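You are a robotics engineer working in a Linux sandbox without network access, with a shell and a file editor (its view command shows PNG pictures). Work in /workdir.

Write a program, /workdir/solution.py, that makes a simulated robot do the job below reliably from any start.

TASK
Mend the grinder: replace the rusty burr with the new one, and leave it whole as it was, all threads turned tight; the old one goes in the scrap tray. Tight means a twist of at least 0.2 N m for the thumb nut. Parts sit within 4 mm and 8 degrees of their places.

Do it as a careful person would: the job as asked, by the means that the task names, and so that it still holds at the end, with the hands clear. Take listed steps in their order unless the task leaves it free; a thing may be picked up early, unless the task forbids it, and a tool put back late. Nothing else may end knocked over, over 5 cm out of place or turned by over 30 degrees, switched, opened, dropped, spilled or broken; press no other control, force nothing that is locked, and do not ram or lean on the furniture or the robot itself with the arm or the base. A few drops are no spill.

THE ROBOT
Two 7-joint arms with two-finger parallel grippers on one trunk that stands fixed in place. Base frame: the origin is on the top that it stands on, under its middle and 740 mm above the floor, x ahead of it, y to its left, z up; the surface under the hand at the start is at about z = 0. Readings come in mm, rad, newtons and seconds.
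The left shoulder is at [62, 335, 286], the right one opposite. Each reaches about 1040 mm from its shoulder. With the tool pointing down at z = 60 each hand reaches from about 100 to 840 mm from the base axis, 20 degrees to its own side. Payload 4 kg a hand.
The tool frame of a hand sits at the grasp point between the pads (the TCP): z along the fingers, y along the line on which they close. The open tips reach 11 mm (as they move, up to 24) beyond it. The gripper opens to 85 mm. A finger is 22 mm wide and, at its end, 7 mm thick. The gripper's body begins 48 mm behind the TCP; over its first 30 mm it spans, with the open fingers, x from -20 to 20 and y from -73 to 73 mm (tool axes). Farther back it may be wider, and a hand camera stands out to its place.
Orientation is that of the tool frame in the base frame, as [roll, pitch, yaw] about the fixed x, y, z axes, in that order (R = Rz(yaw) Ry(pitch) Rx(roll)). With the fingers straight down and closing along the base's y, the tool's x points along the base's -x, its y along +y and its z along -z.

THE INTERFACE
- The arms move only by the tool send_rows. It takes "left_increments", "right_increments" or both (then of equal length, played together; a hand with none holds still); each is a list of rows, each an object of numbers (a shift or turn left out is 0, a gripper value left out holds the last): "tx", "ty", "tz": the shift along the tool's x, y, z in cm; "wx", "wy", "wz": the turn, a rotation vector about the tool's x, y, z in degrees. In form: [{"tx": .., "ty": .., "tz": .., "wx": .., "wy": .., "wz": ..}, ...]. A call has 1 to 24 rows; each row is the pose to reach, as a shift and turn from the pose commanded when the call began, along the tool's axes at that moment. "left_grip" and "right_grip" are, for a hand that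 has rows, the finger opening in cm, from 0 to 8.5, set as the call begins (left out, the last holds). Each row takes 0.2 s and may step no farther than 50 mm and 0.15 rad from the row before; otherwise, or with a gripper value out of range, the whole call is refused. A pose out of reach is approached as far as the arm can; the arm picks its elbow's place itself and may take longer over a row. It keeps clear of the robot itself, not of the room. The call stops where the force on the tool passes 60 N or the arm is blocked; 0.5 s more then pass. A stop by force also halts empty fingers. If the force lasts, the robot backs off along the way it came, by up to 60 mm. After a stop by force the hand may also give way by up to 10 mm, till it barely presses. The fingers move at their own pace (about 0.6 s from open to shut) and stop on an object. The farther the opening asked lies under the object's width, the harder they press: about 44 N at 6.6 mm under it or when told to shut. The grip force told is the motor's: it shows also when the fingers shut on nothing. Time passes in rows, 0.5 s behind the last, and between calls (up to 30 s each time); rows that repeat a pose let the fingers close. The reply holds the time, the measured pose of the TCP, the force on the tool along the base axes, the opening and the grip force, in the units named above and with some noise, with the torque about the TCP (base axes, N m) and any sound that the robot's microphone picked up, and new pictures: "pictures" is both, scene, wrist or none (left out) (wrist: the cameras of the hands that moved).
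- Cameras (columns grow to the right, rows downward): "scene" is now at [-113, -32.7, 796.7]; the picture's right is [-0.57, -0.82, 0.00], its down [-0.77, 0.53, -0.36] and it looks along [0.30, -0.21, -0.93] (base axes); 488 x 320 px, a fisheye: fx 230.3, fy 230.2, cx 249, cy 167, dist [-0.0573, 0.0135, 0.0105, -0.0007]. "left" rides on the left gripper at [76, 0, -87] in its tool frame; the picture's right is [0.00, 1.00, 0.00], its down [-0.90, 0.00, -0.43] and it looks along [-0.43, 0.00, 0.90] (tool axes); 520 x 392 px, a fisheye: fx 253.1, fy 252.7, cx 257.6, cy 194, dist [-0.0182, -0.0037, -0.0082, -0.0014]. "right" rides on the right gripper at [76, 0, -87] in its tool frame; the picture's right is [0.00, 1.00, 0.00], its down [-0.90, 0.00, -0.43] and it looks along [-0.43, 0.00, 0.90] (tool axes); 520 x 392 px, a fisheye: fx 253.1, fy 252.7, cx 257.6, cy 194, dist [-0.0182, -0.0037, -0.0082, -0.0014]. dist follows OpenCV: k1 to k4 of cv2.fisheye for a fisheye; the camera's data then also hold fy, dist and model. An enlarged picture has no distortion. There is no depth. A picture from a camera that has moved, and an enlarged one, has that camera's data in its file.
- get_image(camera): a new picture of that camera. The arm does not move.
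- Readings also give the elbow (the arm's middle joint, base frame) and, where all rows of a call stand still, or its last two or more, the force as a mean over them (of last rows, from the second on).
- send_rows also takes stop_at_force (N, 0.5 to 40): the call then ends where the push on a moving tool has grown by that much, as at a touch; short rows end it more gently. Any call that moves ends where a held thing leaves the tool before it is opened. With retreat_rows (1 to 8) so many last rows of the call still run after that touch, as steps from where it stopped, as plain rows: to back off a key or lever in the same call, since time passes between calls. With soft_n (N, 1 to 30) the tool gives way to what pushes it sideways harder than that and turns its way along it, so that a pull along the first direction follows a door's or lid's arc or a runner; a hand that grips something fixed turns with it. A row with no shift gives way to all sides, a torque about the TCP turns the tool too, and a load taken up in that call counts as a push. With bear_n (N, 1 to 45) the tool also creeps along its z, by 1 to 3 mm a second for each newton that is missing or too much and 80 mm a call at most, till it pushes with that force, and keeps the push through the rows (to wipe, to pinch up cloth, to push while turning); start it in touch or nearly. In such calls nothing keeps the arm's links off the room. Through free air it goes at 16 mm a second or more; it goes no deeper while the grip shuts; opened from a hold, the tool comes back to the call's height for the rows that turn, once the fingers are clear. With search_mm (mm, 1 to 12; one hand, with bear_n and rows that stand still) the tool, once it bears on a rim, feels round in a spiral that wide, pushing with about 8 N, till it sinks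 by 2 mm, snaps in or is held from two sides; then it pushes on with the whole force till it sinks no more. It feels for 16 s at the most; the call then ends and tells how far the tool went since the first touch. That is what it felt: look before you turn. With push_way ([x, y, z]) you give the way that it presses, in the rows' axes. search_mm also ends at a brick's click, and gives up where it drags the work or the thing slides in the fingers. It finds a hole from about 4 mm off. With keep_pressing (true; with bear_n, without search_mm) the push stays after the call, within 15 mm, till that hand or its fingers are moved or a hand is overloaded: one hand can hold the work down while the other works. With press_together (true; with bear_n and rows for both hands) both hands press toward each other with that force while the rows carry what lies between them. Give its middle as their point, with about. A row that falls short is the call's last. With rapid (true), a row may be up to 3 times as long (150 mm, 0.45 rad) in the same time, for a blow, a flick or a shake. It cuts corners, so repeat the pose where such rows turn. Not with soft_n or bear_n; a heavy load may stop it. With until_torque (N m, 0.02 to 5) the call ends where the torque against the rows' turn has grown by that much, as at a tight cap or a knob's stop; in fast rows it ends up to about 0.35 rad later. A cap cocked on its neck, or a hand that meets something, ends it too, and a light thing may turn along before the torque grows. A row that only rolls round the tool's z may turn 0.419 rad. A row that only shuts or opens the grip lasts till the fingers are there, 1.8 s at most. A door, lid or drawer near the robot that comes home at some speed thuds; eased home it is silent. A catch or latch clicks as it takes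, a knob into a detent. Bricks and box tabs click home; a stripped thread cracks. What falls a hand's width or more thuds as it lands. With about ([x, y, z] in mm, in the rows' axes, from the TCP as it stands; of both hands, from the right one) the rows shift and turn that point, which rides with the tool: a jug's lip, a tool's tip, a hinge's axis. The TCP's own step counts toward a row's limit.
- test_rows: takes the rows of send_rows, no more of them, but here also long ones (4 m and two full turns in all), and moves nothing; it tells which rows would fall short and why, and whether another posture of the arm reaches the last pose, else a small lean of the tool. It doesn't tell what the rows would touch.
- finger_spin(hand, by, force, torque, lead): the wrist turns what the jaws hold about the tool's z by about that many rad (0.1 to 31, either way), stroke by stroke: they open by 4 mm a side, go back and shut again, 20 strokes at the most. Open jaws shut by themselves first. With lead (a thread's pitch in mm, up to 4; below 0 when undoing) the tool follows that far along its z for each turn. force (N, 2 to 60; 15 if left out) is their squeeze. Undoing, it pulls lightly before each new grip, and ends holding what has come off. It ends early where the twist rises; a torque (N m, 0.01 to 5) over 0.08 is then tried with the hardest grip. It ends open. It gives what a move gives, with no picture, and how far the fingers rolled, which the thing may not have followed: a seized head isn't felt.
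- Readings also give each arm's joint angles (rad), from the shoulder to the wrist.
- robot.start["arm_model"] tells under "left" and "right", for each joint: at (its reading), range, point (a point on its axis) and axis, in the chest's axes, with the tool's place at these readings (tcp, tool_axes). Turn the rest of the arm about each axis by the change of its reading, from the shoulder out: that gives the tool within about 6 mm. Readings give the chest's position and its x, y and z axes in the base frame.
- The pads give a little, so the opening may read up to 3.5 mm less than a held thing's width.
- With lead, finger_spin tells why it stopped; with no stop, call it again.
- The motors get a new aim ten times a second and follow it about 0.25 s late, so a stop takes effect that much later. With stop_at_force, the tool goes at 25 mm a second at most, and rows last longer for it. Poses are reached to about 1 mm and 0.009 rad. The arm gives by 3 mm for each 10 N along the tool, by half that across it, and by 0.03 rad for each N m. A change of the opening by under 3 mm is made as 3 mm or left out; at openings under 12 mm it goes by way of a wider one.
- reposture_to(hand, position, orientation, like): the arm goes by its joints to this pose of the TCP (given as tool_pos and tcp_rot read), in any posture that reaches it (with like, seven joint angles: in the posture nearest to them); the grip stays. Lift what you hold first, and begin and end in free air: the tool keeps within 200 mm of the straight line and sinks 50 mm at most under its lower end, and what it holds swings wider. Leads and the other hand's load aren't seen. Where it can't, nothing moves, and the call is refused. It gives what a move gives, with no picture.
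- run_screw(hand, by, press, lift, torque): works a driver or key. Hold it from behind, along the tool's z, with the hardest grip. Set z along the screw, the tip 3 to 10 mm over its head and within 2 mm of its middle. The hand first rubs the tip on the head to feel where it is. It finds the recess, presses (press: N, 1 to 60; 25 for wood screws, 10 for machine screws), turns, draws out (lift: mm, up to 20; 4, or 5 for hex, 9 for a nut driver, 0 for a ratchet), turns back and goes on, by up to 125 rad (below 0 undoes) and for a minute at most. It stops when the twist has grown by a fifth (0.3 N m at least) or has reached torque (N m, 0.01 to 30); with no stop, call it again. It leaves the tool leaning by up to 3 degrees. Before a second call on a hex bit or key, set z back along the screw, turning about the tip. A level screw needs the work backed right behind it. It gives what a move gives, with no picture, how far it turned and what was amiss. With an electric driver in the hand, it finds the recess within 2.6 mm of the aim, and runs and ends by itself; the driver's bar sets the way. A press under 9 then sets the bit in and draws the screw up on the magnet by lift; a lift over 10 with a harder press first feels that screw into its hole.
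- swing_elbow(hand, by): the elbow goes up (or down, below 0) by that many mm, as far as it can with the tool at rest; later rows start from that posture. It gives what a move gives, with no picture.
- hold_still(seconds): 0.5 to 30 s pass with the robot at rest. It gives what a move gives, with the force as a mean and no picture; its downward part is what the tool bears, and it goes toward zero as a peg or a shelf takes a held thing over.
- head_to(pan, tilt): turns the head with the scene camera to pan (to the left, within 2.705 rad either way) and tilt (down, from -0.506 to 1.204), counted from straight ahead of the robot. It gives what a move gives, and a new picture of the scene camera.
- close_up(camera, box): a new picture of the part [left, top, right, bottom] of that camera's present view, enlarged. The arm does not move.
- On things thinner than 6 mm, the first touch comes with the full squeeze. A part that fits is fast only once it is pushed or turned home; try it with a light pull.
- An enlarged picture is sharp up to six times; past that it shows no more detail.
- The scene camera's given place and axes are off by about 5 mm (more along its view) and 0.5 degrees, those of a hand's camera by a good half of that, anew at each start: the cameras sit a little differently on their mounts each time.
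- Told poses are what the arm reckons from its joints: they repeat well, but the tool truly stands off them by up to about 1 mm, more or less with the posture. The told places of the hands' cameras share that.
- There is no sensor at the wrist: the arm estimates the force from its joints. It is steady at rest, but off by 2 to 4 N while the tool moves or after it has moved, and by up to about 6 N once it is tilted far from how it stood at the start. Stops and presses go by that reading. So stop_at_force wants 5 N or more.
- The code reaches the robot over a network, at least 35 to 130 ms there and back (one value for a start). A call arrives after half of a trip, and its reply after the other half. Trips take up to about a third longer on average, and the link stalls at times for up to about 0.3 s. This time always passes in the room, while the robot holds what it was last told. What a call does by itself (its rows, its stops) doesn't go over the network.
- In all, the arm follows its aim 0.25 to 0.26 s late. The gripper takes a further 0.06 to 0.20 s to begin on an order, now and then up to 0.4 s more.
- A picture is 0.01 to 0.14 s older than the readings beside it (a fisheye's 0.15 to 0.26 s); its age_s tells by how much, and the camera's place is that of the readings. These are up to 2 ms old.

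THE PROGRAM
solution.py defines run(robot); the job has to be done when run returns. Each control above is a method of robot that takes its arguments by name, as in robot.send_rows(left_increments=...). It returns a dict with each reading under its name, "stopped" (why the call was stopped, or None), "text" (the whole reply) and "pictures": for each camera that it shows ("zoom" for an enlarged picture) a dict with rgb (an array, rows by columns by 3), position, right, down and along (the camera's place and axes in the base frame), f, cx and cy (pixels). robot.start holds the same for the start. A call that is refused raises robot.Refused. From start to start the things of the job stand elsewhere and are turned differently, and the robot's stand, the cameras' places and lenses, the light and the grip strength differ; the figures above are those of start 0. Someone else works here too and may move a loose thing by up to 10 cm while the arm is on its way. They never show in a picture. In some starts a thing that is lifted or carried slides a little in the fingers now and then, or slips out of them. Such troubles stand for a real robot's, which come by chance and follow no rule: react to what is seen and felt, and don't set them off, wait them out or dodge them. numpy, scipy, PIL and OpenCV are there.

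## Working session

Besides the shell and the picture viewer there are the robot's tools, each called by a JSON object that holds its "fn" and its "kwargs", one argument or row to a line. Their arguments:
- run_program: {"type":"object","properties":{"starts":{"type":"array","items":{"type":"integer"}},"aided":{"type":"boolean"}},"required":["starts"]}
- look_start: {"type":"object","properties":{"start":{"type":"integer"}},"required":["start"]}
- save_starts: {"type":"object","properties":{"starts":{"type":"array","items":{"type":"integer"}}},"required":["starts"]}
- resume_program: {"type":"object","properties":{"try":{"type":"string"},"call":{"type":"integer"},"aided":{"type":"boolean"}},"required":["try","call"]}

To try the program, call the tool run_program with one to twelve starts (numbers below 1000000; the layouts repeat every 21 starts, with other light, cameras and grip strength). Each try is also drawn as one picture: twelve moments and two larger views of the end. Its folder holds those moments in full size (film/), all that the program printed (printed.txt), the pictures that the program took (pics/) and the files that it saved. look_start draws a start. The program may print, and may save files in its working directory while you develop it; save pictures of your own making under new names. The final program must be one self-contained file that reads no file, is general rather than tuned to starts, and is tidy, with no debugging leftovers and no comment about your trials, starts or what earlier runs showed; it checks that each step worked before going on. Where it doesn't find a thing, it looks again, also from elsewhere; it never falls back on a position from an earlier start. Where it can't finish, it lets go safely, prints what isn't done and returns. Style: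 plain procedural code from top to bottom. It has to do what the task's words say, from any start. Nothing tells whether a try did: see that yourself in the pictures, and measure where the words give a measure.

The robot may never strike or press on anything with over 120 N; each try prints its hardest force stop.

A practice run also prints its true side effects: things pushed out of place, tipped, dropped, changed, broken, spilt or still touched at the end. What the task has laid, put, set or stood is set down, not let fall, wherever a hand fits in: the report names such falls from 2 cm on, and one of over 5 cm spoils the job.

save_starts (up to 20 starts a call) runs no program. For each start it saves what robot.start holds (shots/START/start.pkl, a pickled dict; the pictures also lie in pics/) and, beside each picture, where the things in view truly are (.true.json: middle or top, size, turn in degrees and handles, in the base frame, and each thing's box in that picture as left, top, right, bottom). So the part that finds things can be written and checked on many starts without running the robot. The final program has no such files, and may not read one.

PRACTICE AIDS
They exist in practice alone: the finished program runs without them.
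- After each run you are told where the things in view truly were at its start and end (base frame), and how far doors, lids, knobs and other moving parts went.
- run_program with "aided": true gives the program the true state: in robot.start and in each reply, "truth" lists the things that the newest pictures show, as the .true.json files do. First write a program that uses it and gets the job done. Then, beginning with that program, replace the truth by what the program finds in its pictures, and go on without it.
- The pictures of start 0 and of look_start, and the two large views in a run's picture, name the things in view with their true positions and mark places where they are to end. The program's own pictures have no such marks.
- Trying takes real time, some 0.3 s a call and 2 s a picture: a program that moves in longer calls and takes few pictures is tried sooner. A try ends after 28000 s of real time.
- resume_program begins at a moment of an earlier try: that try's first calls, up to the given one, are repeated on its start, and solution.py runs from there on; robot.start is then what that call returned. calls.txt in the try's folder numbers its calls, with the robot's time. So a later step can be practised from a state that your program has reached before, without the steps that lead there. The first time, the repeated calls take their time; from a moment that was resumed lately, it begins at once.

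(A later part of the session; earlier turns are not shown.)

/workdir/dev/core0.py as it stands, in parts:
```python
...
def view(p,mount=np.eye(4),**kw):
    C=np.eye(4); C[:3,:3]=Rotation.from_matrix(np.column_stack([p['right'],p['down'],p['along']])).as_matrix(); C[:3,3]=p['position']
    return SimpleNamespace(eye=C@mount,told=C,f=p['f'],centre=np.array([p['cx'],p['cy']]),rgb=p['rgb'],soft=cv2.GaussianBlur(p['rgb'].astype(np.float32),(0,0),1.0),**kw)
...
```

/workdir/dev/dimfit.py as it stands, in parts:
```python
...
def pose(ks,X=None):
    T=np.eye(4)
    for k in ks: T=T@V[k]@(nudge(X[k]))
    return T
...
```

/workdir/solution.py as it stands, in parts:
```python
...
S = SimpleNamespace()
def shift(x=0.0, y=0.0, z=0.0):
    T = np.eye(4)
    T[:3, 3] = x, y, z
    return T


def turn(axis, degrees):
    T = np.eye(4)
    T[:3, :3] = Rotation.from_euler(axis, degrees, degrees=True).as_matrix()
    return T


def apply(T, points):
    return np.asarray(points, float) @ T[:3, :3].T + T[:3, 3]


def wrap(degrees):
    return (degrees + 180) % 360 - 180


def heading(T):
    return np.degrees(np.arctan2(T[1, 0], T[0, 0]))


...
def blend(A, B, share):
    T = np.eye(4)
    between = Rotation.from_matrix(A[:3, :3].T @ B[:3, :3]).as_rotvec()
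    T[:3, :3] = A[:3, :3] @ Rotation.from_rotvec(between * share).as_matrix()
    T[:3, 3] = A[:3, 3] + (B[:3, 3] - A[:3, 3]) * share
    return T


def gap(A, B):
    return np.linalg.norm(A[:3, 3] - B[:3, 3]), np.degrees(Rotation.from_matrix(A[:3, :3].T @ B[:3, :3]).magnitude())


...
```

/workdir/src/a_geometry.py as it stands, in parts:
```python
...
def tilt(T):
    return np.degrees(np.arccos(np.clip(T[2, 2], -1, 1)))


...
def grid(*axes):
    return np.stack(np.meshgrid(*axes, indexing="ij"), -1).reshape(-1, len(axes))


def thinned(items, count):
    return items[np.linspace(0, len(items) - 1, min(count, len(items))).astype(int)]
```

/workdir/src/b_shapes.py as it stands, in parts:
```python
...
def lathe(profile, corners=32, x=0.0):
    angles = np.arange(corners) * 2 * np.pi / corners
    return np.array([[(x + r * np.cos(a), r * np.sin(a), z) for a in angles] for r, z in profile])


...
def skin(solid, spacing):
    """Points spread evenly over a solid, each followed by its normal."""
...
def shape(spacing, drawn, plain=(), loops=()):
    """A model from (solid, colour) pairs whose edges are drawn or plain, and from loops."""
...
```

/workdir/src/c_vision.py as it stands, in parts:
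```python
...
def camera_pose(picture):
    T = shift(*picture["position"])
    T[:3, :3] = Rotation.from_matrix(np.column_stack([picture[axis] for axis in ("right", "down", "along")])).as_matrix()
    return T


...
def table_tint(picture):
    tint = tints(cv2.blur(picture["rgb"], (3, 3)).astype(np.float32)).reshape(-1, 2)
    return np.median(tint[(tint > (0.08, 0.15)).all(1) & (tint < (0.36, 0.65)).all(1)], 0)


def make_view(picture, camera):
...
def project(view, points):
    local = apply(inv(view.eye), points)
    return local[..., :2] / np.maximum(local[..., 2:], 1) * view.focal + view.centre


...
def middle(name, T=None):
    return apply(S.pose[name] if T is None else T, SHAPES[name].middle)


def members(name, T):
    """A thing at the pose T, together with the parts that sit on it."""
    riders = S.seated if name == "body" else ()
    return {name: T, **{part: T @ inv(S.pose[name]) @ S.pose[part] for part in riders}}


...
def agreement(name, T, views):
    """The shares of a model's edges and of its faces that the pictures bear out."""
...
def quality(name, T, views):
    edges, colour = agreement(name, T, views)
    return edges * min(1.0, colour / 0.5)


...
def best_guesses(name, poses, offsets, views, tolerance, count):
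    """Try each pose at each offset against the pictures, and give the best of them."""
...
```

View /tmp/a.png

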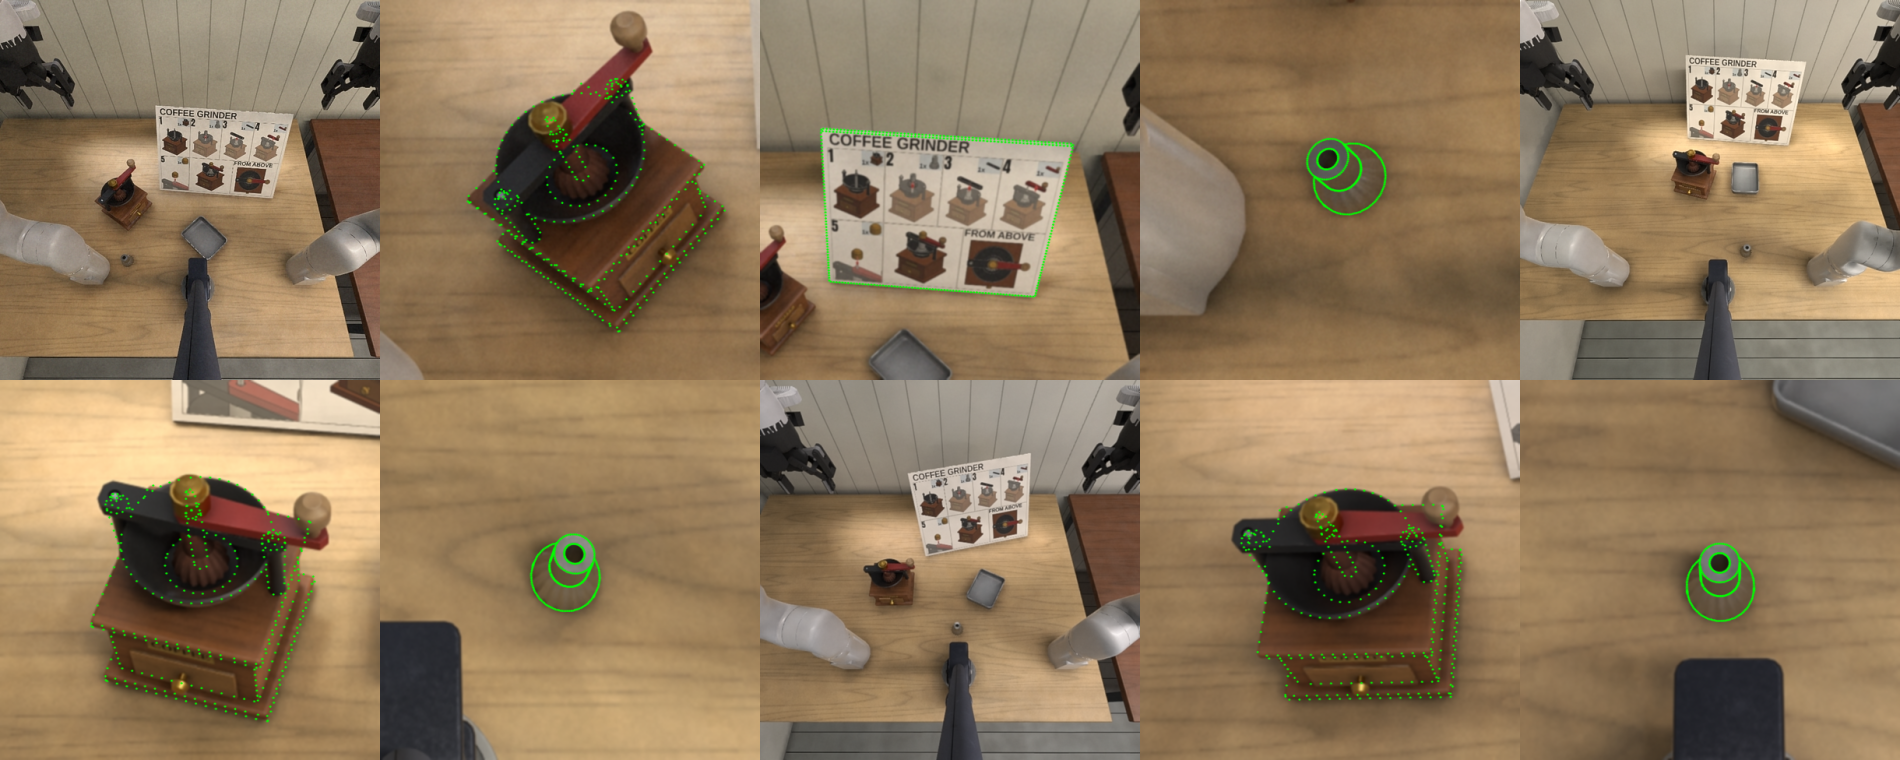

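```bash
cd /workdir/src; cat > d_motion.py <<'E'
# ---------------------------------------------------------------- moving

HANDS = ("right", "left")
SHOULDER = {"left": np.array([62, 335]), "right": np.array([62, -335])}
ROLL_SIGN = {"left": -1, "right": 1}  # the last joint's sense, against the hand's turn about the vertical
TWIST = 125  # how far the hand may be turned from the arm's own direction
TIP = 23.7  # from the tool's centre point to the finger tips, when they hold a part
OPEN = 42  # finger opening beside a part
TOUCH = 9  # newtons that count as a touch


def hand_pose(position, yaw, lean=0.0):
    """Fingers down, with the camera on the side that yaw points to; lean raises the camera."""
    return shift(*position) @ turn("z", yaw) @ turn("x", 180) @ turn("y", lean)


def hand_yaw(T):
    return wrap(heading(T) + 180)


def hand_lean(T):
    return 180 - tilt(T)


def tool(hand):
    T = shift(*S.now[hand + "_tool_pos"])
    T[:3, :3] = Rotation.from_euler("xyz", S.now[hand + "_tcp_rot"]).as_matrix()
    return T


def opening(hand):
    return S.now[hand + "_gripper_width"]


def hand_boxes(width):
    """Pads, fingers, palm, camera and wrist, as centres and half sizes in the tool's frame."""
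    tip = np.interp(width, [25, 45, 65, 85], [TIP, 21.5, 17.5, 11])
    return np.array([((0, side * (width / 2 + 3.7), tip - 19), (11.2, 3.7, 19)) for side in (1, -1)]
                    + [((0, side * (width / 2 + 11), tip - 48), (13.5, 10, 32)) for side in (1, -1)]
                    + [((0, 0, -64), (22, 73, 16)), ((62, 0, -95), (38, 35, 25)), ((0, 0, -200), (48, 48, 120))])


def obstacles(*ignored):
    """Points all over the known things and the post of the robot's head."""
    clouds = [apply(T, np.vstack([SHAPES[name].skin[:, :3], SHAPES[name].points[::3]]))
              for name, T in S.pose.items() if name not in ignored]
    return np.vstack(clouds + [lathe([(55, z) for z in range(0, 500, 15)]).reshape(-1, 3)])


def clearance(T, width, points, load=None):
    """The room left round the hand at T, and round its load, beyond a margin for each piece."""
    boxes, margins = hand_boxes(width), [0.5, 0.5, 2, 2, 8, 10, 15]
    if load is not None:
        boxes, margins = np.vstack([boxes, [[(load.max(0) + load.min(0)) / 2, np.ptp(load, axis=0) / 2]]]), margins + [0]
    local = apply(inv(T), points[norm(points - apply(T, [0, 0, -110]), axis=1) < 280])
    room = [min(norm(np.maximum(abs(local - centre) - size, 0), axis=1).min(initial=100), apply(T, centre)[2] - abs(T[2, :3]) @ size)
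            for centre, size in boxes]
    return min(np.subtract(room, margins))


def rows_to(poses):
    rows = []
    for T in poses:
        step = inv(S.aim) @ T
        values = [*step[:3, 3] / 10, *Rotation.from_matrix(step[:3, :3]).as_rotvec(degrees=True)]
        rows.append(dict(zip(("tx", "ty", "tz", "wx", "wy", "wz"), map(float, values))))
    return {S.hand + "_increments": rows}


def note(reply):
    """Keep the newest readings, and follow the held part or notice that it is gone."""
    S.now = reply
    if S.held:
        S.pose[S.held] = tool(S.hand) @ S.in_hand
        if opening(S.hand) < S.held_width - 4:
            lose(S.held)


def lose(name):
    S.last_seen[name] = S.pose.pop(name)
    S.seated.discard(name)
    if S.held == name:
        S.held = None


def send(poses, **options):
    """Go through the poses; False where the hand was stopped or fell short."""
    for first in range(0, len(poses), 24):
        batch = poses[first:first + 24]
        note(S.robot.send_rows(**rows_to(batch), **options))
        if S.now["stopped"] or gap(batch[-1], tool(S.hand))[0] > 8:
            S.aim = tool(S.hand)
            return False
        S.aim = batch[-1]
    return True


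def paced(corners, stride, swing=7.0):
    """Even steps along a line of poses, without its first."""
    cost = np.cumsum([0] + [max(d / stride, a / swing) + 1e-6 for d, a in map(gap, corners, corners[1:])])
    marks = np.interp(np.linspace(0, cost[-1], int(np.ceil(cost[-1])) + 1)[1:], cost, np.arange(len(corners)))
    starts = np.minimum(marks.astype(int), len(corners) - 2)
    return [blend(corners[i], corners[i + 1], mark - i) for i, mark in zip(starts, marks)]


def move(T, stride=20.0):
    return send(paced([S.aim, T], stride) + [T])


def feel(T, stride=2.0, force=TOUCH):
    """Go slowly toward T, and stop at a touch."""
    return send(paced([S.aim, T], stride), stop_at_force=force)


def grip(width):
    send([S.aim], **{S.hand + "_grip": width / 10})


def raised(T, by):
    return shift(z=by) @ T


def polar(position):
    x, y = position[:2] - SHOULDER[S.hand]
    return np.hypot(x, y), np.degrees(np.arctan2(y, x))


def twist(T):
    return wrap(hand_yaw(T) - polar(T[:3, 3])[1])


def twisted(position, angle, lean=0.0):
    return hand_pose(position, polar(np.asarray(position))[1] + angle, lean)


def sweep(T):
    """The way to T round the shoulder, which keeps the wrist within its range."""
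    roll = np.degrees(S.now[S.hand + "_joint angles"][6]) * ROLL_SIGN[S.hand]
    start = np.array([*polar(S.aim[:3, 3]), roll + wrap(twist(S.aim) - roll), S.aim[2, 3]])
    end = np.array([*polar(T[:3, 3]), twist(T), T[2, 3]])
    leans = [turn("z", -hand_yaw(P)) @ shift(*-P[:3, 3]) @ P for P in (S.aim, T)]
    poses = []
    for share in np.linspace(0, 1, 17):
        radius, azimuth, angle, z = start + (end - start) * share
        place = shift(*SHOULDER[S.hand], z) @ turn("z", azimuth) @ shift(radius)
        poses.append(place @ turn("z", angle) @ blend(*leans, share))
    return poses


def reachable(T):
    """Whether the arm can come down on T from above."""
    if abs(twist(T)) > TWIST or hand_lean(T) > 62:
        return False
    above = raised(T, max(0, 230 - T[2, 3]))
    try:
        return "every row is in reach" in S.robot.test_rows(**rows_to(sweep(above)[2::2] + [T]))["text"]
    except S.robot.Refused:
        return False


def travel(T, lowest=0.0):
    """Go up, over whatever stands in the way, and down to T."""
    way, points = sweep(T), obstacles(S.held)
    load = apply(S.in_hand, SHAPES[S.held].corners) if S.held else None
    level = max(S.aim[2, 3], T[2, 3], lowest)
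    for z in np.arange(level, max(level, 420) + 1, 25):
        flat = [raised(P, z - P[2, 3]) for P in way]
        if all(clearance(P, opening(S.hand), points, load) > 10 for P in flat):
            break
    return send(paced([S.aim] + flat + [T], 30.0) + [T])


def park():
    """Take the hand out of the head camera's view of the table."""
    travel(hand_pose([*SHOULDER[S.hand] + (280, 0), 420], 0))


E
cat > e_finding.py <<'E'
# ---------------------------------------------------------------- finding things

AREA = np.array([(0, -420), (760, 520)])  # the part of the table that is searched
SHAFT_TIP = 176
SYMMETRY = {"nut": 30, "old burr": 10, "new burr": 10, "bar": 180, "body": 180, "tray": 180, "crank": 360, "leaflet": 360}
BURR_RESTS = [turn("y", 101), turn("y", 180)]
FALLEN = {"nut": [turn("y", 90) @ turn("z", 15), turn("y", 167)], "old burr": BURR_RESTS, "new burr": BURR_RESTS,
          "bar": [turn("x", 90)], "crank": [turn("x", 90), turn("x", -90), turn("x", 180) @ turn("y", -19)]}
GOOD = {"body": 0.4, "tray": 0.4, "leaflet": 0.4, "old burr": 0.4, "new burr": 0.4, "bar": 0.5, "crank": 0.5, "nut": 0.5}
ON_TABLE = (10, 10, 0.02, 0.01, 0.01, 10)  # how freely a fit may shift (mm) and turn (degrees)
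ON_SHAFT = (0.3, 0.3, 4, 1, 1, 10)
IN_HAND = (6, 0.3, 6, 0.5, 10, 0.5)
LOOSE = (10, 10, 3, 8, 8, 10)
FROM_AFAR = (20, 20, 6, 0.3, 0.3, 10)


def look(camera, point, radius):
    """An enlarged picture of the ball round a point."""
    lens = S.lens[camera]
    eye = tool(camera) @ S.on_hand[camera] if camera in HANDS else camera_pose(lens)
    x, y, z = apply(inv(eye), point)
    off_axis = np.hypot(x, y) + 1e-9
    centre = np.array([x, y]) / off_axis * np.arctan2(off_axis, z) * lens["f"] + (lens["cx"], lens["cy"])
    half = np.clip(np.arcsin(min(radius / norm([x, y, z]), 1)) * lens["f"], 20, 160)
    size = np.array(lens["rgb"].shape[1::-1])
    centre = np.clip(centre, half, size - half)
    box = [int(value) for value in (*centre - half, *centre + half)]
    return make_view(S.robot.close_up(camera=camera, box=box)["pictures"]["zoom"], camera)


def resting(name, R, place, level=0.0):
    """A thing turned by R, with its middle over a place and its lowest point on a level."""
    x, y, _ = middle(name, R)
    return shift(place[0] - x, place[1] - y, level - apply(R, SHAPES[name].corners)[:, 2].min()) @ R


def spun(name, T, angle):
    """The pose turned about the vertical through the thing's middle."""
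    centre = middle(name, T)
    return shift(*centre) @ turn("z", angle) @ shift(*-centre) @ T


def twin(name, T, like):
    """Of the poses that look the same as T, the one nearest to another."""
    twins = [T @ turn("z", angle) for angle in range(0, 360, SYMMETRY[name])]
    return min(twins, key=lambda P: gap(P, like)[1])


def underside(name, T):
    return apply(T, SHAPES[name].corners)[:, 2].min()


def in_tray(point):
    return "tray" in S.pose and (abs(apply(inv(S.pose["tray"]), point)[:2]) < (60, 45)).all()


def floor_under(name, point):
    return 4.0 if name in FALLEN and in_tray(point) else 0.0


def on_shaft(name, T):
    return name in FALLEN and "body" in S.pose and tilt(T) < 12 and 85 < T[2, 3] < SHAFT_TIP - 2 \
        and norm(T[:2, 3] - S.pose["body"][:2, 3]) < 3


def slack_of(name, T, camera):
    if on_shaft(name, T):
        return ON_SHAFT
    if tilt(T) > 1 or T[2, 3] > 15:
        return LOOSE
    return ON_TABLE if camera in S.calibrated else FROM_AFAR


def keep(name, T):
    """Take T as the place of a thing; the grinder takes its parts along."""
    if name in S.pose:
        S.pose.update(members(name, T))
    S.pose[name] = T
    if on_shaft(name, T):
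        S.seated.add(name)
    else:
        S.seated.discard(name)


def best_fit(name, guesses, views, reach, slack=None, axes=np.eye(4)):
    fits = [fit(name, T, views, slack or slack_of(name, T, views[0].camera), reach, axes) for T in guesses]
    marks = [quality(name, T, views) for T in fits]
    return fits[int(np.argmax(marks))], max(marks)


def see(name):
    """Measure a thing from where the hand stands, near its supposed place; False if it isn't there."""
    T, camera = S.pose[name], S.hand
    if name in S.seated:
        T = shift(*S.pose["body"][:2, 3], T[2, 3]) @ turn("z", heading(T))
        views = [look(camera, middle(name), SHAPES[name].radius + 15)]
        offsets = grid([0], [0], np.arange(-10, 25, 2))
    else:
        if tilt(T) < 3 and T[2, 3] < 15:
            T = resting(name, turn("z", heading(T)), middle(name), floor_under(name, middle(name)))
        views = [look(camera, middle(name), SHAPES[name].radius + 35)]
        offsets = grid(np.arange(-33, 34, 3), np.arange(-33, 34, 3), [0])
    if name == "body":
        views.append(look(camera, apply(T, [0, 0, 130]), 65))
    span = min(20, SYMMETRY[name] // 2) if tilt(T) < 20 else 30
    poses = [spun(name, T, angle) for angle in np.arange(-span, span + 1, 5)]
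    guesses = best_guesses(name, poses, offsets, views[:1], 2.0, 2)
    found, mark = best_fit(name, [T] + guesses, views, 3.0)
    if mark > GOOD[name]:
        keep(name, twin(name, found, T))
    return mark > GOOD[name]


def see_held():
    """Measure how the part sits in the fingers; False if it can't be made out."""
    name, hand = S.held, tool(S.hand)
    views = [look(S.hand, middle(name), SHAPES[name].radius + 14)]
    pads = hand @ shift(z=TIP - 5)
    poses = [pads @ turn("y", angle) @ inv(pads) @ S.pose[name] for angle in range(-40, 41, 8)]
    offsets = grid(np.arange(-12, 13, 2), [0], np.arange(-8, 15, 2)) @ hand[:3, :3].T
    guesses = best_guesses(name, poses, offsets, views, 1.3, 3)
    slack = IN_HAND[:5] + (10,) if name == "nut" else IN_HAND
    found, mark = best_fit(name, [S.pose[name]] + guesses, views, 2.5, slack, hand)
    if mark > GOOD[name]:
        S.pose[name], S.in_hand = found, inv(hand) @ found
    return mark > GOOD[name]


def go_to_view(point, height, twists):
    """Bring the hand's camera over a point, at the first of the twists that is free and in reach."""
    points = obstacles(S.held)
    for lean, extra in ((0, 0), (0, 80), (25, 0), (-25, 60)):
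        for angle in twists:
            T = twisted([*point[:2], point[2] + height + extra], angle, lean)
            if clearance(T, 85, points) > 10 and reachable(T):
                return travel(T)
    return False


def see_from_above(name):
    top = apply(S.pose[name], SHAPES[name].corners)[:, 2].max()
    twists = sorted(range(-120, 121, 40), key=lambda angle: abs(angle - twist(S.aim)))
    return go_to_view([*middle(name)[:2], top], 100, twists) and see(name)


def blobs(name, view, count):
    """Places on the table where the picture shows a patch of the thing's size and colour."""
    model, step = SHAPES[name], 4
    likeness = view.colours[[colour for colour in np.unique(model.colours) if COLOURS[colour] != "wood"]].max(0)
    for other, T in S.pose.items():
        if other not in members(name, np.eye(4)) and (other != "tray" or name not in FALLEN):
            pixels = np.clip(project(view, apply(T, SHAPES[other].corners)), -2000, 2000)
            cv2.fillConvexPoly(likeness, cv2.convexHull(pixels.astype(np.int32)), 0)
    for T, _ in view.fingers:
        for centre, size in hand_boxes(opening(view.camera))[:5]:
            pixels = np.clip(project(view, apply(T, centre + grid(*np.outer(size + 3, (-1, 1))))), -2000, 2000)
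            cv2.fillConvexPoly(likeness, cv2.convexHull(pixels.astype(np.int32)), 0)
    xs, ys = (np.arange(low, high, step) for low, high in AREA.T)
    places = grid(xs, ys, [model.middle[2]]).reshape(len(xs), len(ys), 3)
    from_above = cv2.remap(likeness, project(view, places).astype(np.float32), None, cv2.INTER_LINEAR)
    width = np.sort(np.ptp(model.corners, axis=0))[1] / step
    response = cv2.GaussianBlur(from_above, (0, 0), width / 3) - 0.9 * cv2.GaussianBlur(from_above, (0, 0), width)
    found = []
    while len(found) < count and response.max() > 0.08:
        found.append(places[np.unravel_index(response.argmax(), response.shape)])
        response[norm(places - found[-1], axis=2) < model.radius + 10] = 0
    return found


def spot_in(name, camera, wide):
    """Look closer at each likely patch of a wide picture, and give the poses that fit, the best first."""
    radius, found = SHAPES[name].radius, []
    for place in blobs(name, wide, 5):
        views = [look(camera, place, 1.4 * radius + 20)]
        step = 1.5 + radius / 25
        span = np.arange(-11, 12) * step
        turns = [turn("z", angle) for angle in range(0, 360 if name == "body" else SYMMETRY[name], 10)]
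        turns += [turn("z", angle) @ R for R in FALLEN.get(name, ()) for angle in range(0, 360, 12)]
        poses = [resting(name, R, place, floor_under(name, place)) for R in turns]
        guesses = best_guesses(name, poses, grid(span, span, [0]), views, 0.7 * step, 5)
        found.append(best_fit(name, guesses, views, 2 * step))
        if found[-1][1] > GOOD[name] + 0.15:
            break
    return [T for T, mark in sorted(found, key=lambda pair: -pair[1]) if mark > 0.7 * GOOD[name]]


def overview():
    park()
    S.now = S.robot.head_to(pan=0.0, tilt=1.1)
    S.lens["scene"] = S.now["pictures"]["scene"]
    return look("scene", [330, 0, 0], 480)


def wide_views(near):
    """Wide pictures of the table: round a place, from the head, then all over."""
    stops = [(near, (0, 60, -60)), None, (near, (120, 80)), (near, (-120, -80))]
    stops += [(place, (0, 90, -90)) for place in grid((250, 500), (250, 0, -250))]
    for stop in stops:
        if stop is None:
            yield "scene", overview()
        elif go_to_view([*stop[0][:2], 0], 340, stop[1]):
            yield S.hand, look(S.hand, [*stop[0][:2], 0], 400)


def search(name):
    """Find a thing that isn't where it was."""
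    before = S.pose.get(name, S.last_seen.get(name))
    if name in FALLEN and name in S.pose:
        lose(name)
    if not S.held:
        S.now = S.robot.hold_still(seconds=1.0)
        grip(85)
    near = (350, 0) if before is None else middle(name, before)
    if name in FALLEN and search_grinder(name, near):
        return
    for camera, wide in wide_views(near):
        for T in spot_in(name, camera, wide):
            keep(name, T if before is None else twin(name, T, before))
            if see_from_above(name):
                return
            if name in FALLEN:
                lose(name)
    raise RuntimeError(f"the {name} could not be found")


def search_grinder(name, near):
    """Look for a part that may have fallen back on the shaft."""
    if norm(near[:2] - S.pose["body"][:2, 3]) > 60:
        return False
    locate("body")
    views = [look(S.hand, apply(S.pose["body"], [0, 0, 150]), SHAPES[name].radius + 55)]
    poses = [S.pose["body"] @ S.seat[name] @ turn("z", angle) for angle in range(0, SYMMETRY[name], 5)]
    guesses = best_guesses(name, poses, grid([0], [0], np.arange(0, SHAFT_TIP - 2 - S.seat[name][2, 3], 2)), views, 1.5, 3)
    T, mark = best_fit(name, guesses, views, 3.0)
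    if mark > GOOD[name]:
        keep(name, T)
    return mark > GOOD[name]


def locate(name):
    if name not in S.pose or not see_from_above(name):
        search(name)


def calibrate():
    """Find how the camera truly sits on the hand, from views of the grinder from three sides."""
    views = []
    for twists in ((-100, -70), (0, 30, -30), (100, 70)):
        if go_to_view(apply(S.pose["body"], [0, 0, SHAFT_TIP]), 80, twists) and see("body"):
            views += [look(S.hand, apply(S.pose["body"], [0, 0, z]), radius) for z, radius in ((90, 125), (150, 50))]
    if len(views) == 6:
        T = resting("body", turn("z", heading(S.pose["body"])), apply(S.pose["body"], [0, 0, 130]))
        T = fit("body", T, views, ON_TABLE, 6.0, calibrate=True)
        T = fit("body", T, views, ON_TABLE, 1.5, calibrate=True)
        if min(quality("body", T, [view]) for view in views[::2]) > GOOD["body"]:
            keep("body", T)
            S.calibrated.add(S.hand)


E
cat > f_job.py <<'E'
# ---------------------------------------------------------------- handling parts

# Where a part is gripped: the middle of the hold, the ways round that the fingers may close, and the width there.
BURR_HOLD = ((0, 0, 35), range(0, 360, 30), 22)
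HOLDS = {"nut": ((0, 0, 7), range(15, 360, 30), 25), "old burr": BURR_HOLD, "new burr": BURR_HOLD,
         "bar": ((0, 0, 5.5), (0, 180), 22), "crank": ((1, 0, 5.5), (0, 180), 22)}
NUT_FREE = 168  # height of the nut on the shaft before its thread takes
HOVER = 60


def grips(name):
    """Poses of the hand in the part's frame, the most convenient first."""
    centre, ways, _ = HOLDS[name]
    options = []
    for way in ways:
        for lean in range(-180, 180, 15):
            for depth in (4, 1, -2):
                G = hand_pose(centre, way, lean) @ shift(z=depth - TIP)
                T = S.pose[name] @ G
                if abs(T[2, 1]) < 0.3 and hand_lean(T) < 62 and abs(twist(T)) < TWIST:
                    options.append((hand_lean(T) + abs(twist(T)) / 10 - 4 * depth + 100 * abs(T[2, 1]), G))
    return [G for _, G in sorted(options, key=lambda option: option[0])]


def workable(T, points):
    """Whether the open hand can come down on T."""
    return abs(twist(T)) < TWIST and hand_lean(T) < 62 \
        and all(clearance(raised(T, by), OPEN, points) > 0 for by in (0, 10, 25, 50, 100, 150)) and reachable(T)


def free_spots(name):
    """Bare places on the table for a part, the handiest first."""
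    places = grid(np.arange(170, 600, 20), np.arange(-300, 420, 20), [0])
    points = thinned(obstacles(name), 2500)[:, :2]
    room = np.array([norm(points - place[:2], axis=1).min() for place in places]) - SHAPES[name].radius
    reach = norm(places[:, :2] - SHOULDER[S.hand], axis=1)
    cost = norm(places[:, :2] - S.pose["body"][:2, 3], axis=1) + 0.3 * abs(reach - 400) + 3 * np.maximum(65 - room, 0)
    cost[(room < 25) | (reach < 230)] = np.inf
    spots = []
    while len(spots) < 4 and cost.min() < np.inf:
        spots.append(places[cost.argmin()])
        cost[norm(places - spots[-1], axis=1) < 90] = np.inf
    return spots


def targets(name, where, G):
    """Poses for the part at a destination, the most convenient first for the grip G."""
    if where == "shaft":
        poses = [S.pose["body"] @ S.seat[name] @ turn("z", angle) for angle in range(0, 360, SYMMETRY[name])]
        if name == "bar":
            poses.sort(key=lambda T: gap(T, S.pose["body"] @ S.seat[name])[1])
        else:
            poses.sort(key=lambda T: abs(twist(T @ G)))
        return [T for T in poses if hand_lean(T @ G) < 32]
    rests = [np.eye(4)] + [R @ turn("z", angle) for R in FALLEN[name][:-1] for angle in range(0, 360, SYMMETRY[name])]
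    level = [R for R in rests if abs((R @ G)[2, 1]) < 0.09 and hand_lean(R @ G) < 62]
    if not level or (where == "table" and tilt(level[0]) > max(1, tilt(S.pose[name]) - 40)):
        return []
    places = [middle("tray")] if where == "tray" else free_spots(name)
    now = twist(S.pose[name] @ G)
    poses = []
    for place in places:
        for angle in (np.clip(now, -60, 60), 0, 60, -60, 120, -120):
            yaw = polar(place)[1] + angle - hand_yaw(level[0] @ G)
            poses.append(resting(name, turn("z", yaw) @ level[0], place, floor_under(name, place)))
    return poses


def plan(name, where):
    """A grip that takes the part to its destination, or else to a better place on the table."""
    everything, others = obstacles(), obstacles(name)
    options, fits = grips(name), {}
    for stop in dict.fromkeys((where, "table")):
        for index, G in enumerate(options):
            goals = targets(name, stop, G)
            if goals and index not in fits:
                fits[index] = workable(S.pose[name] @ G, everything)
            if goals and fits[index] and any(workable(T @ G, others) for T in goals):
                return G, stop
    raise RuntimeError(f"the {name} lies where the hand can't take it")


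def pick(name, G):
    """Grip a part and lift it clear; False if that didn't work."""
    planned = S.pose[name]
    grip(OPEN)
    if not travel(raised(planned @ G, HOVER)):
        return False
    if name in S.seated and not see("body"):
        search("body")
        return False
    if not see(name):
        search(name)
        return False
    distance, angle = gap(planned, S.pose[name])
    if distance > 8 or angle > 16:
        return False
    T = S.pose[name] @ G
    move(raised(T, 25))
    feel(T, 4.0)
    if gap(T, tool(S.hand))[0] < 4:
        grip(0)
        if abs(opening(S.hand) - HOLDS[name][2]) < 3.5:
            return lift(name, T)
        grip(OPEN)
    move(raised(S.aim, HOVER))
    return False


def lift(name, T):
    S.held, S.held_width, S.in_hand = name, opening(S.hand), inv(tool(S.hand)) @ S.pose[name]
    rise = SHAFT_TIP + 12 - S.pose[name][2, 3] if name in S.seated else 30
    was_seated = name in S.seated
    S.seated.discard(name)
    if not feel(raised(T, rise), 4.0, 12) and S.held:
        move(T, 4.0)
        release()
        if was_seated:
            S.seated.add(name)
    return S.held is not None


def release():
    """Open the fingers and draw the hand up."""
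    S.held = None
    grip(OPEN)
    move(raised(S.aim, HOVER))


def steer(T):
    """Go to T and make up for the sideways error that the arm reports; gives the pose to command."""
    aim = T
    for _ in range(4):
        if not feel(aim, 4.0):
            break
        error = (T[:3, 3] - tool(S.hand)[:3, 3]) * (1, 1, 0)
        if norm(error) < 0.25:
            break
        aim = shift(*error) @ aim
    return aim


def set_down(where):
    """Set the held part on the table or into the tray."""
    name = S.held
    for _ in range(4):
        G, points = inv(S.in_hand), obstacles(name)
        goal = next((T for T in targets(name, where, G) if workable(raised(T @ G, 3), points)), None)
        if goal is None:
            where = "table"
            continue
        if not travel(raised(goal @ G, 45)) and S.held:
            continue
        if S.held and where == "tray":
            before = middle("tray")
            if not see("tray"):
                search("tray")
            if norm(middle("tray") - before) > 15:
                continue
        if not S.held:
            return False
        see_held()
        T = goal @ inv(S.in_hand)
        move(raised(T, 14))
        feel(raised(T, -3))
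        if not S.held:
            return False
        if underside(name, S.pose[name]) < underside(name, goal) + 5:
            keep(name, shift(*(S.pose[name][:3, 3] - goal[:3, 3]) * (1, 1, 0)) @ goal)
            release()
            if not see(name):
                search(name)
            return True
        move(raised(S.aim, 45))
    raise RuntimeError(f"the {name} could not be set down")


def insert():
    """Put the held part on the shaft; where it won't go on, it is set back on the table."""
    name = S.held
    for miss in [(0, 0), (0, 0), (0.8, 0), (-0.8, 0), (0, 0.8), (0, -0.8)]:
        G, points = inv(S.in_hand), obstacles(name)
        goal = next((T for T in targets(name, "shaft", G) if workable(raised(T @ G, 3), points)), None)
        if goal is None:
            break
        on_body, entry = inv(S.pose["body"]) @ goal, SHAFT_TIP - goal[2, 3]
        travel(raised(goal @ G, entry + 22))
        if not S.held:
            return False
        if not see_held():
            break
        if not see("body"):
            search("body")
            if not S.held:
                return False
            continue
        if gap(S.pose["body"] @ on_body, goal)[0] > 8:
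            continue
        goal = S.pose["body"] @ on_body
        T = shift(*miss) @ goal @ inv(S.in_hand)
        aim = steer(raised(T, entry + 3))
        feel(raised(aim, -entry - 6), 2.5)
        if S.held:
            see_held()
        if not S.held:
            return False
        if S.pose[name][2, 3] < goal[2, 3] + 2.5:
            keep(name, goal)
            release()
            if not (see("body") and see(name)):
                search(name)
            return True
        feel(raised(S.aim, SHAFT_TIP + 12 - S.pose[name][2, 3]), 4.0, 15)
        if not S.held:
            return False
    set_down("table")
    return False


def is_seated(name):
    if name not in S.seated:
        return False
    seat = S.pose["body"] @ S.seat[name]
    return S.pose[name][2, 3] < seat[2, 3] + 2 and gap(twin(name, S.pose[name], seat), seat)[1] < (20 if name == "nut" else 7.5)


def bring(name, where):
    """Take a part to the table, the tray or the shaft, as often as it takes."""
    for _ in range(12):
        if name not in S.pose:
            search(name)
        if where == "table" and underside(name, S.pose[name]) < 10:
            return
        if where == "shaft" and is_seated(name):
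            return
        G, stop = plan(name, where)
        if pick(name, G):
            placed = insert() if stop == "shaft" else set_down(stop)
            if placed and where == "tray" and in_tray(middle(name)):
                return
    raise RuntimeError(f"the {name} could not be brought to the {where}")


# ---------------------------------------------------------------- the nut

PITCH = 1.0
NUT_HOME = 162
STROKE = 240


def over_nut(height, angle):
    return twisted(apply(S.pose["body"], [0, 0, height + 3 + TIP]), angle)


def come_to_nut(angle):
    """Measure the nut and put the open fingers round it; gives its height."""
    for _ in range(4):
        grip(OPEN)
        before = S.pose["body"]
        travel(raised(over_nut(NUT_FREE, angle), 45))
        if not see("body"):
            search("body")
        elif gap(before, S.pose["body"])[0] < 8 and see("nut"):
            height = float(np.clip(S.pose["nut"][2, 3], NUT_HOME, NUT_FREE))
            move(raised(over_nut(height, angle), 22))
            if feel(over_nut(height, angle), 4.0):
                return height
            move(raised(S.aim, 45))
    raise RuntimeError("the fingers could not be put round the nut")


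def spin_nut(strokes):
    """Run the nut up its thread by so many strokes of the wrist, or down if they are negative."""
    way = np.sign(strokes)
    angles = np.linspace(-STROKE / 2, STROKE / 2, 12) * way
    height = come_to_nut(angles[0])
    for stroke in range(abs(strokes)):
        if stroke:
            send([over_nut(height, angle) for angle in angles[-2::-1]])
        grip(0)
        held = abs(opening(S.hand) - HOLDS["nut"][2]) < 3
        climb = np.clip(height + way * PITCH * (STROKE / 2 + way * angles) / 360, NUT_HOME, NUT_FREE)
        turned = held and send([over_nut(z, angle) for z, angle in zip(climb[1:], angles[1:])])
        height = climb[-1]
        grip(36)
        if not turned:
            break
    release()
    if not (see("body") and see("nut")):
        search("nut")


def take_nut_off():
    for _ in range(4):
        if "nut" not in S.seated:
            break
        spin_nut(int(np.ceil(max(NUT_FREE - S.pose["nut"][2, 3], 0) / PITCH * 360 / STROKE + 0.5)))
        if "nut" in S.seated and S.pose["nut"][2, 3] > NUT_FREE - 1 and pick("nut", plan("nut", "table")[0]):
            set_down("table")
        if "nut" not in S.pose:
            search("nut")
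    bring("nut", "table")


def tighten_nut():
    """Run the nut down, then turn it till the wrist feels the twist; False if the nut came off."""
    for _ in range(3):
        strokes = int((S.pose["nut"][2, 3] - NUT_HOME - 0.5) / PITCH * 360 / STROKE)
        if strokes < 1:
            break
        spin_nut(-strokes)
        if "nut" not in S.seated:
            return False
    for _ in range(5):
        come_to_nut(0)
        S.now = S.robot.finger_spin(hand=S.hand, by=6.28, force=20, torque=0.4, lead=PITCH)
        S.aim, felt = tool(S.hand), "rose to the torque" in S.now["text"]
        release()
        if see("body") and see("nut") and felt and S.pose["nut"][2, 3] < NUT_HOME + 0.8:
            return True
    return False


# ---------------------------------------------------------------- the job

def begin(robot):
    S.robot, S.now = robot, robot.start
    S.lens = dict(robot.start["pictures"])
    S.on_hand = {hand: inv(tool(hand)) @ camera_pose(S.lens[hand]) for hand in HANDS}
    S.mount = {camera: np.eye(4) for camera in S.lens}
    S.table_tint = {camera: table_tint(picture) for camera, picture in S.lens.items()}
    S.calibrated, S.seated, S.pose, S.last_seen, S.held = set(), set(), {}, {}, None
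    S.seat = {"old burr": shift(z=94), "new burr": shift(z=94), "bar": shift(z=143), "crank": shift(z=153), "nut": shift(z=NUT_FREE)}
    for hand in HANDS:
        S.hand, S.aim = hand, tool(hand)
        park()


def survey():
    """Find everything on the table, and how the parts sit on the grinder."""
    wide = overview()
    for name in ("leaflet", "body", "tray", "new burr"):
        if name == "body":
            S.pose.update({"body": shift(z=-1000), "nut": shift(z=NUT_HOME - 1000)})
            S.pose.update({part: S.pose["body"] @ S.seat[part] for part in ("old burr", "bar", "crank")})
            S.seated = {"old burr", "bar", "crank", "nut"}
        found = spot_in(name, "scene", wide)
        if found:
            keep(name, found[0])
        elif name != "leaflet":
            search(name)
    for _ in range(3):
        calibrate()
        if S.calibrated:
            return
        search("body")
    raise RuntimeError("the grinder could not be measured")


def run(robot):
    begin(robot)
    try:
        survey()
        take_nut_off()
        bring("crank", "table")
        bring("bar", "table")
        bring("old burr", "tray")
        for name in ("new burr", "bar", "crank"):
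            bring(name, "shaft")
        for _ in range(3):
            bring("nut", "shaft")
            if tighten_nut():
                break
        else:
            raise RuntimeError("the nut is not tight")
        print("Done.")
    except RuntimeError as trouble:
        print("Not done:", trouble)
    park()
E
cd /workdir/dev; cat > z_dev.py <<'E'


# ---- development logging
import pickle, time, traceback
_N = {'body':'coffee grinder','old burr':'rusty burr','new burr':'new burr','bar':'bridge bar','crank':'grinder crank','nut':'thumb nut','tray':'scrap tray','leaflet':'leaflet'}
_L = SimpleNamespace(file=None, depth=0, calls=0, truth={}, fits=[], clock=0)
def _log(*a):
    print(f"{_L.clock:6.1f} #{_L.calls:<4d}" + '  '*_L.depth, *a, file=_L.file, flush=True)
def _p(name, T):
    s = f"{np.round(T[:3,3],1).tolist()} h{heading(T):.0f} t{tilt(T):.1f}"
    t = _L.truth.get(_N[name])
    if t: s += f" [true d{np.round(middle(name,T)-t['centre'],1).tolist()} h{t['yaw']:.0f} t{t.get('tilt')}]"
    return s
class _Robot:
    def __init__(s, r): s.r = r; s.start = r.start; s.Refused = r.Refused
    def __getattr__(s, k):
        def f(**kw):
            _L.calls += 1
            r = getattr(s.r, k)(**kw)
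            _L.clock = r.get('clock', _L.clock)
            if r.get('pictures') and 'truth' in r: _L.truth = {x['name']: x for x in r['truth']}
            if k == 'test_rows':
                if 'every row' not in r['text']: _log('unreachable:', r['text'][:110])
            elif k != 'close_up':
                extra = [l[:160] for l in r['text'].split('\n') if l and not l.startswith(('clock','left_','right_','chest','head','left joints','right joints','Picture','picture'))]
                if r.get('stopped') or (extra and k != 'head_to'): _log('*', k, r['left_tool_pos'], 'F', r['left_contact_force'], 'w', r['left_gripper_width'], extra)
            return r
        return f
def _wrap(n, show=None, enter=True):
    g = globals()[n]
    def f(*a, **k):
        args = ','.join(str(x) for x in a if isinstance(x, (str, int)))
        if enter: _log(f'{n}({args})')
        _L.depth += 1
        try: r = g(*a, **k)
        finally: _L.depth -= 1
        if show: _log(f'{n}({args}) ->', show(r, *a))
        return r
    globals()[n] = f
_look = look
def look(camera, point, radius):
    v = _look(camera, point, radius); v.call = _L.calls; v.width = opening('left'); return v
_best_fit = best_fit
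def best_fit(name, guesses, views, *a, **k):
    T, m = _best_fit(name, guesses, views, *a, **k)
    e, c = agreement(name, T, views)
    _log(f"fit {name} {views[0].camera}{[v.call for v in views]} {'held ' if S.held == name else ''}q={m:.2f} e={e:.2f} c={c:.2f}", _p(name, T))
    _L.fits.append(dict(name=name, T=T, q=m, guesses=guesses, pose=dict(S.pose), seated=set(S.seated), held=S.held, mount=dict(S.mount), tint=S.table_tint, truth=_L.truth,
        views=[dict(call=v.call, eye=v.eye, camera=v.camera, focal=v.focal, centre=v.centre, size=v.size, fingers=v.fingers, width=v.width) for v in views]))
    return T, m
for _n in ('search', 'bring', 'spin_nut', 'set_down', 'survey', 'overview', 'tighten_nut', 'search_grinder'): _wrap(_n)
_wrap('pick', lambda r, *a: f"{r} w={opening(S.hand)}", False)
_wrap('insert', lambda r: r)
_wrap('plan', lambda r, n, w: f"{r[1]} lean {hand_lean(S.pose[n] @ r[0]):.0f} twist {twist(S.pose[n] @ r[0]):.0f} grip {np.round(r[0][:3,3],1).tolist()}", False)
_wrap('calibrate', lambda r: f"{S.calibrated} {np.round(S.mount['left'][:3,3],2).tolist()} {np.round(Rotation.from_matrix(S.mount['left'][:3,:3]).as_rotvec(degrees=True),2).tolist()} " + _p('body', S.pose['body']))
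_wrap('steer', lambda r, T: f"err {np.round(tool(S.hand)[:3,3]-T[:3,3],2).tolist()} bias {np.round(r[:2,3]-T[:2,3],2).tolist()} ang {gap(tool(S.hand),T)[1]:.2f}", False)
_wrap('see_held', lambda r: f"{r} in hand {np.round(S.in_hand[:3,3],2).tolist()} tilt {180-tilt(S.in_hand):.1f}", False)
_wrap('lose', lambda r, n: np.round(S.last_seen[n][:3,3]).tolist(), False)
_run = run
def run(robot):
    _L.file = open('log.txt', 'w'); t0 = time.process_time()
    try: _run(_Robot(robot))
    except Exception:
        _log(traceback.format_exc()); print(traceback.format_exc()[-400:])
    finally:
        _log('cpu', round(time.process_time()-t0)); pickle.dump(_L.fits, open('fits.pkl', 'wb'))
E
cat > mk.sh <<'E'
#!/bin/sh
cd /workdir; cat src/[a-y]_*.py > solution.py
[ "$1" = final ] || cat dev/z_dev.py >> solution.py
python3 -c "import ast;ast.parse(open('/workdir/solution.py').read())" && wc -l solution.py
E
chmod +x mk.sh; ./mk.sh; python3 -c "
import sys; sys.path.insert(0,'/workdir'); import solution"; rm -rf /workdir/__pycache__
```

```text
1281 solution.py
```

{"fn": "run_program", "kwargs": {
  "starts": [6],
  "aided": true
}}

```text
start 6: the program ran to its end; ended at 534 s after 326 calls; force stops 0; side effects: none; picture: runs/015_start6/film.png
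truly, at the start (base frame, mm): coffee grinder middle [425.0, 228.0, 88.0], turned -106.0 degrees; new burr middle [212.0, 50.0, 24.0], turned -119.0 degrees; bridge bar middle [428.0, 227.0, 148.0], turned -106.0 degrees; grinder crank middle [417.0, 186.0, 174.0], turned -106.0 degrees; thumb nut middle [428.0, 227.0, 173.0], turned -106.0 degrees; rusty burr middle [428.0, 227.0, 118.0], turned -106.0 degrees; scrap top [273.0, -202.0, 4.0], turned -67.0 degrees; scrap tray middle [273.0, -202.0, 13.0], turned -67.0 degrees; leaflet middle [674.0, -112.0, 133.0], turned -91.0 degrees
truly, at the end (base frame, mm): coffee grinder middle [426.0, 229.0, 88.0], turned -105.0 degrees; new burr middle [430.0, 228.0, 118.0], turned -82.0 degrees; bridge bar middle [429.0, 228.0, 148.0], turned -105.0 degrees; grinder crank middle [419.0, 187.0, 173.0], turned -104.0 degrees; thumb nut middle [429.0, 228.0, 173.0], turned 88.0 degrees; rusty burr middle [268.0, -212.0, 28.0], turned -159.0 degrees; scrap top [273.0, -202.0, 4.0], turned -67.0 degrees; scrap tray middle [273.0, -202.0, 13.0], turned -67.0 degrees
Done.
```

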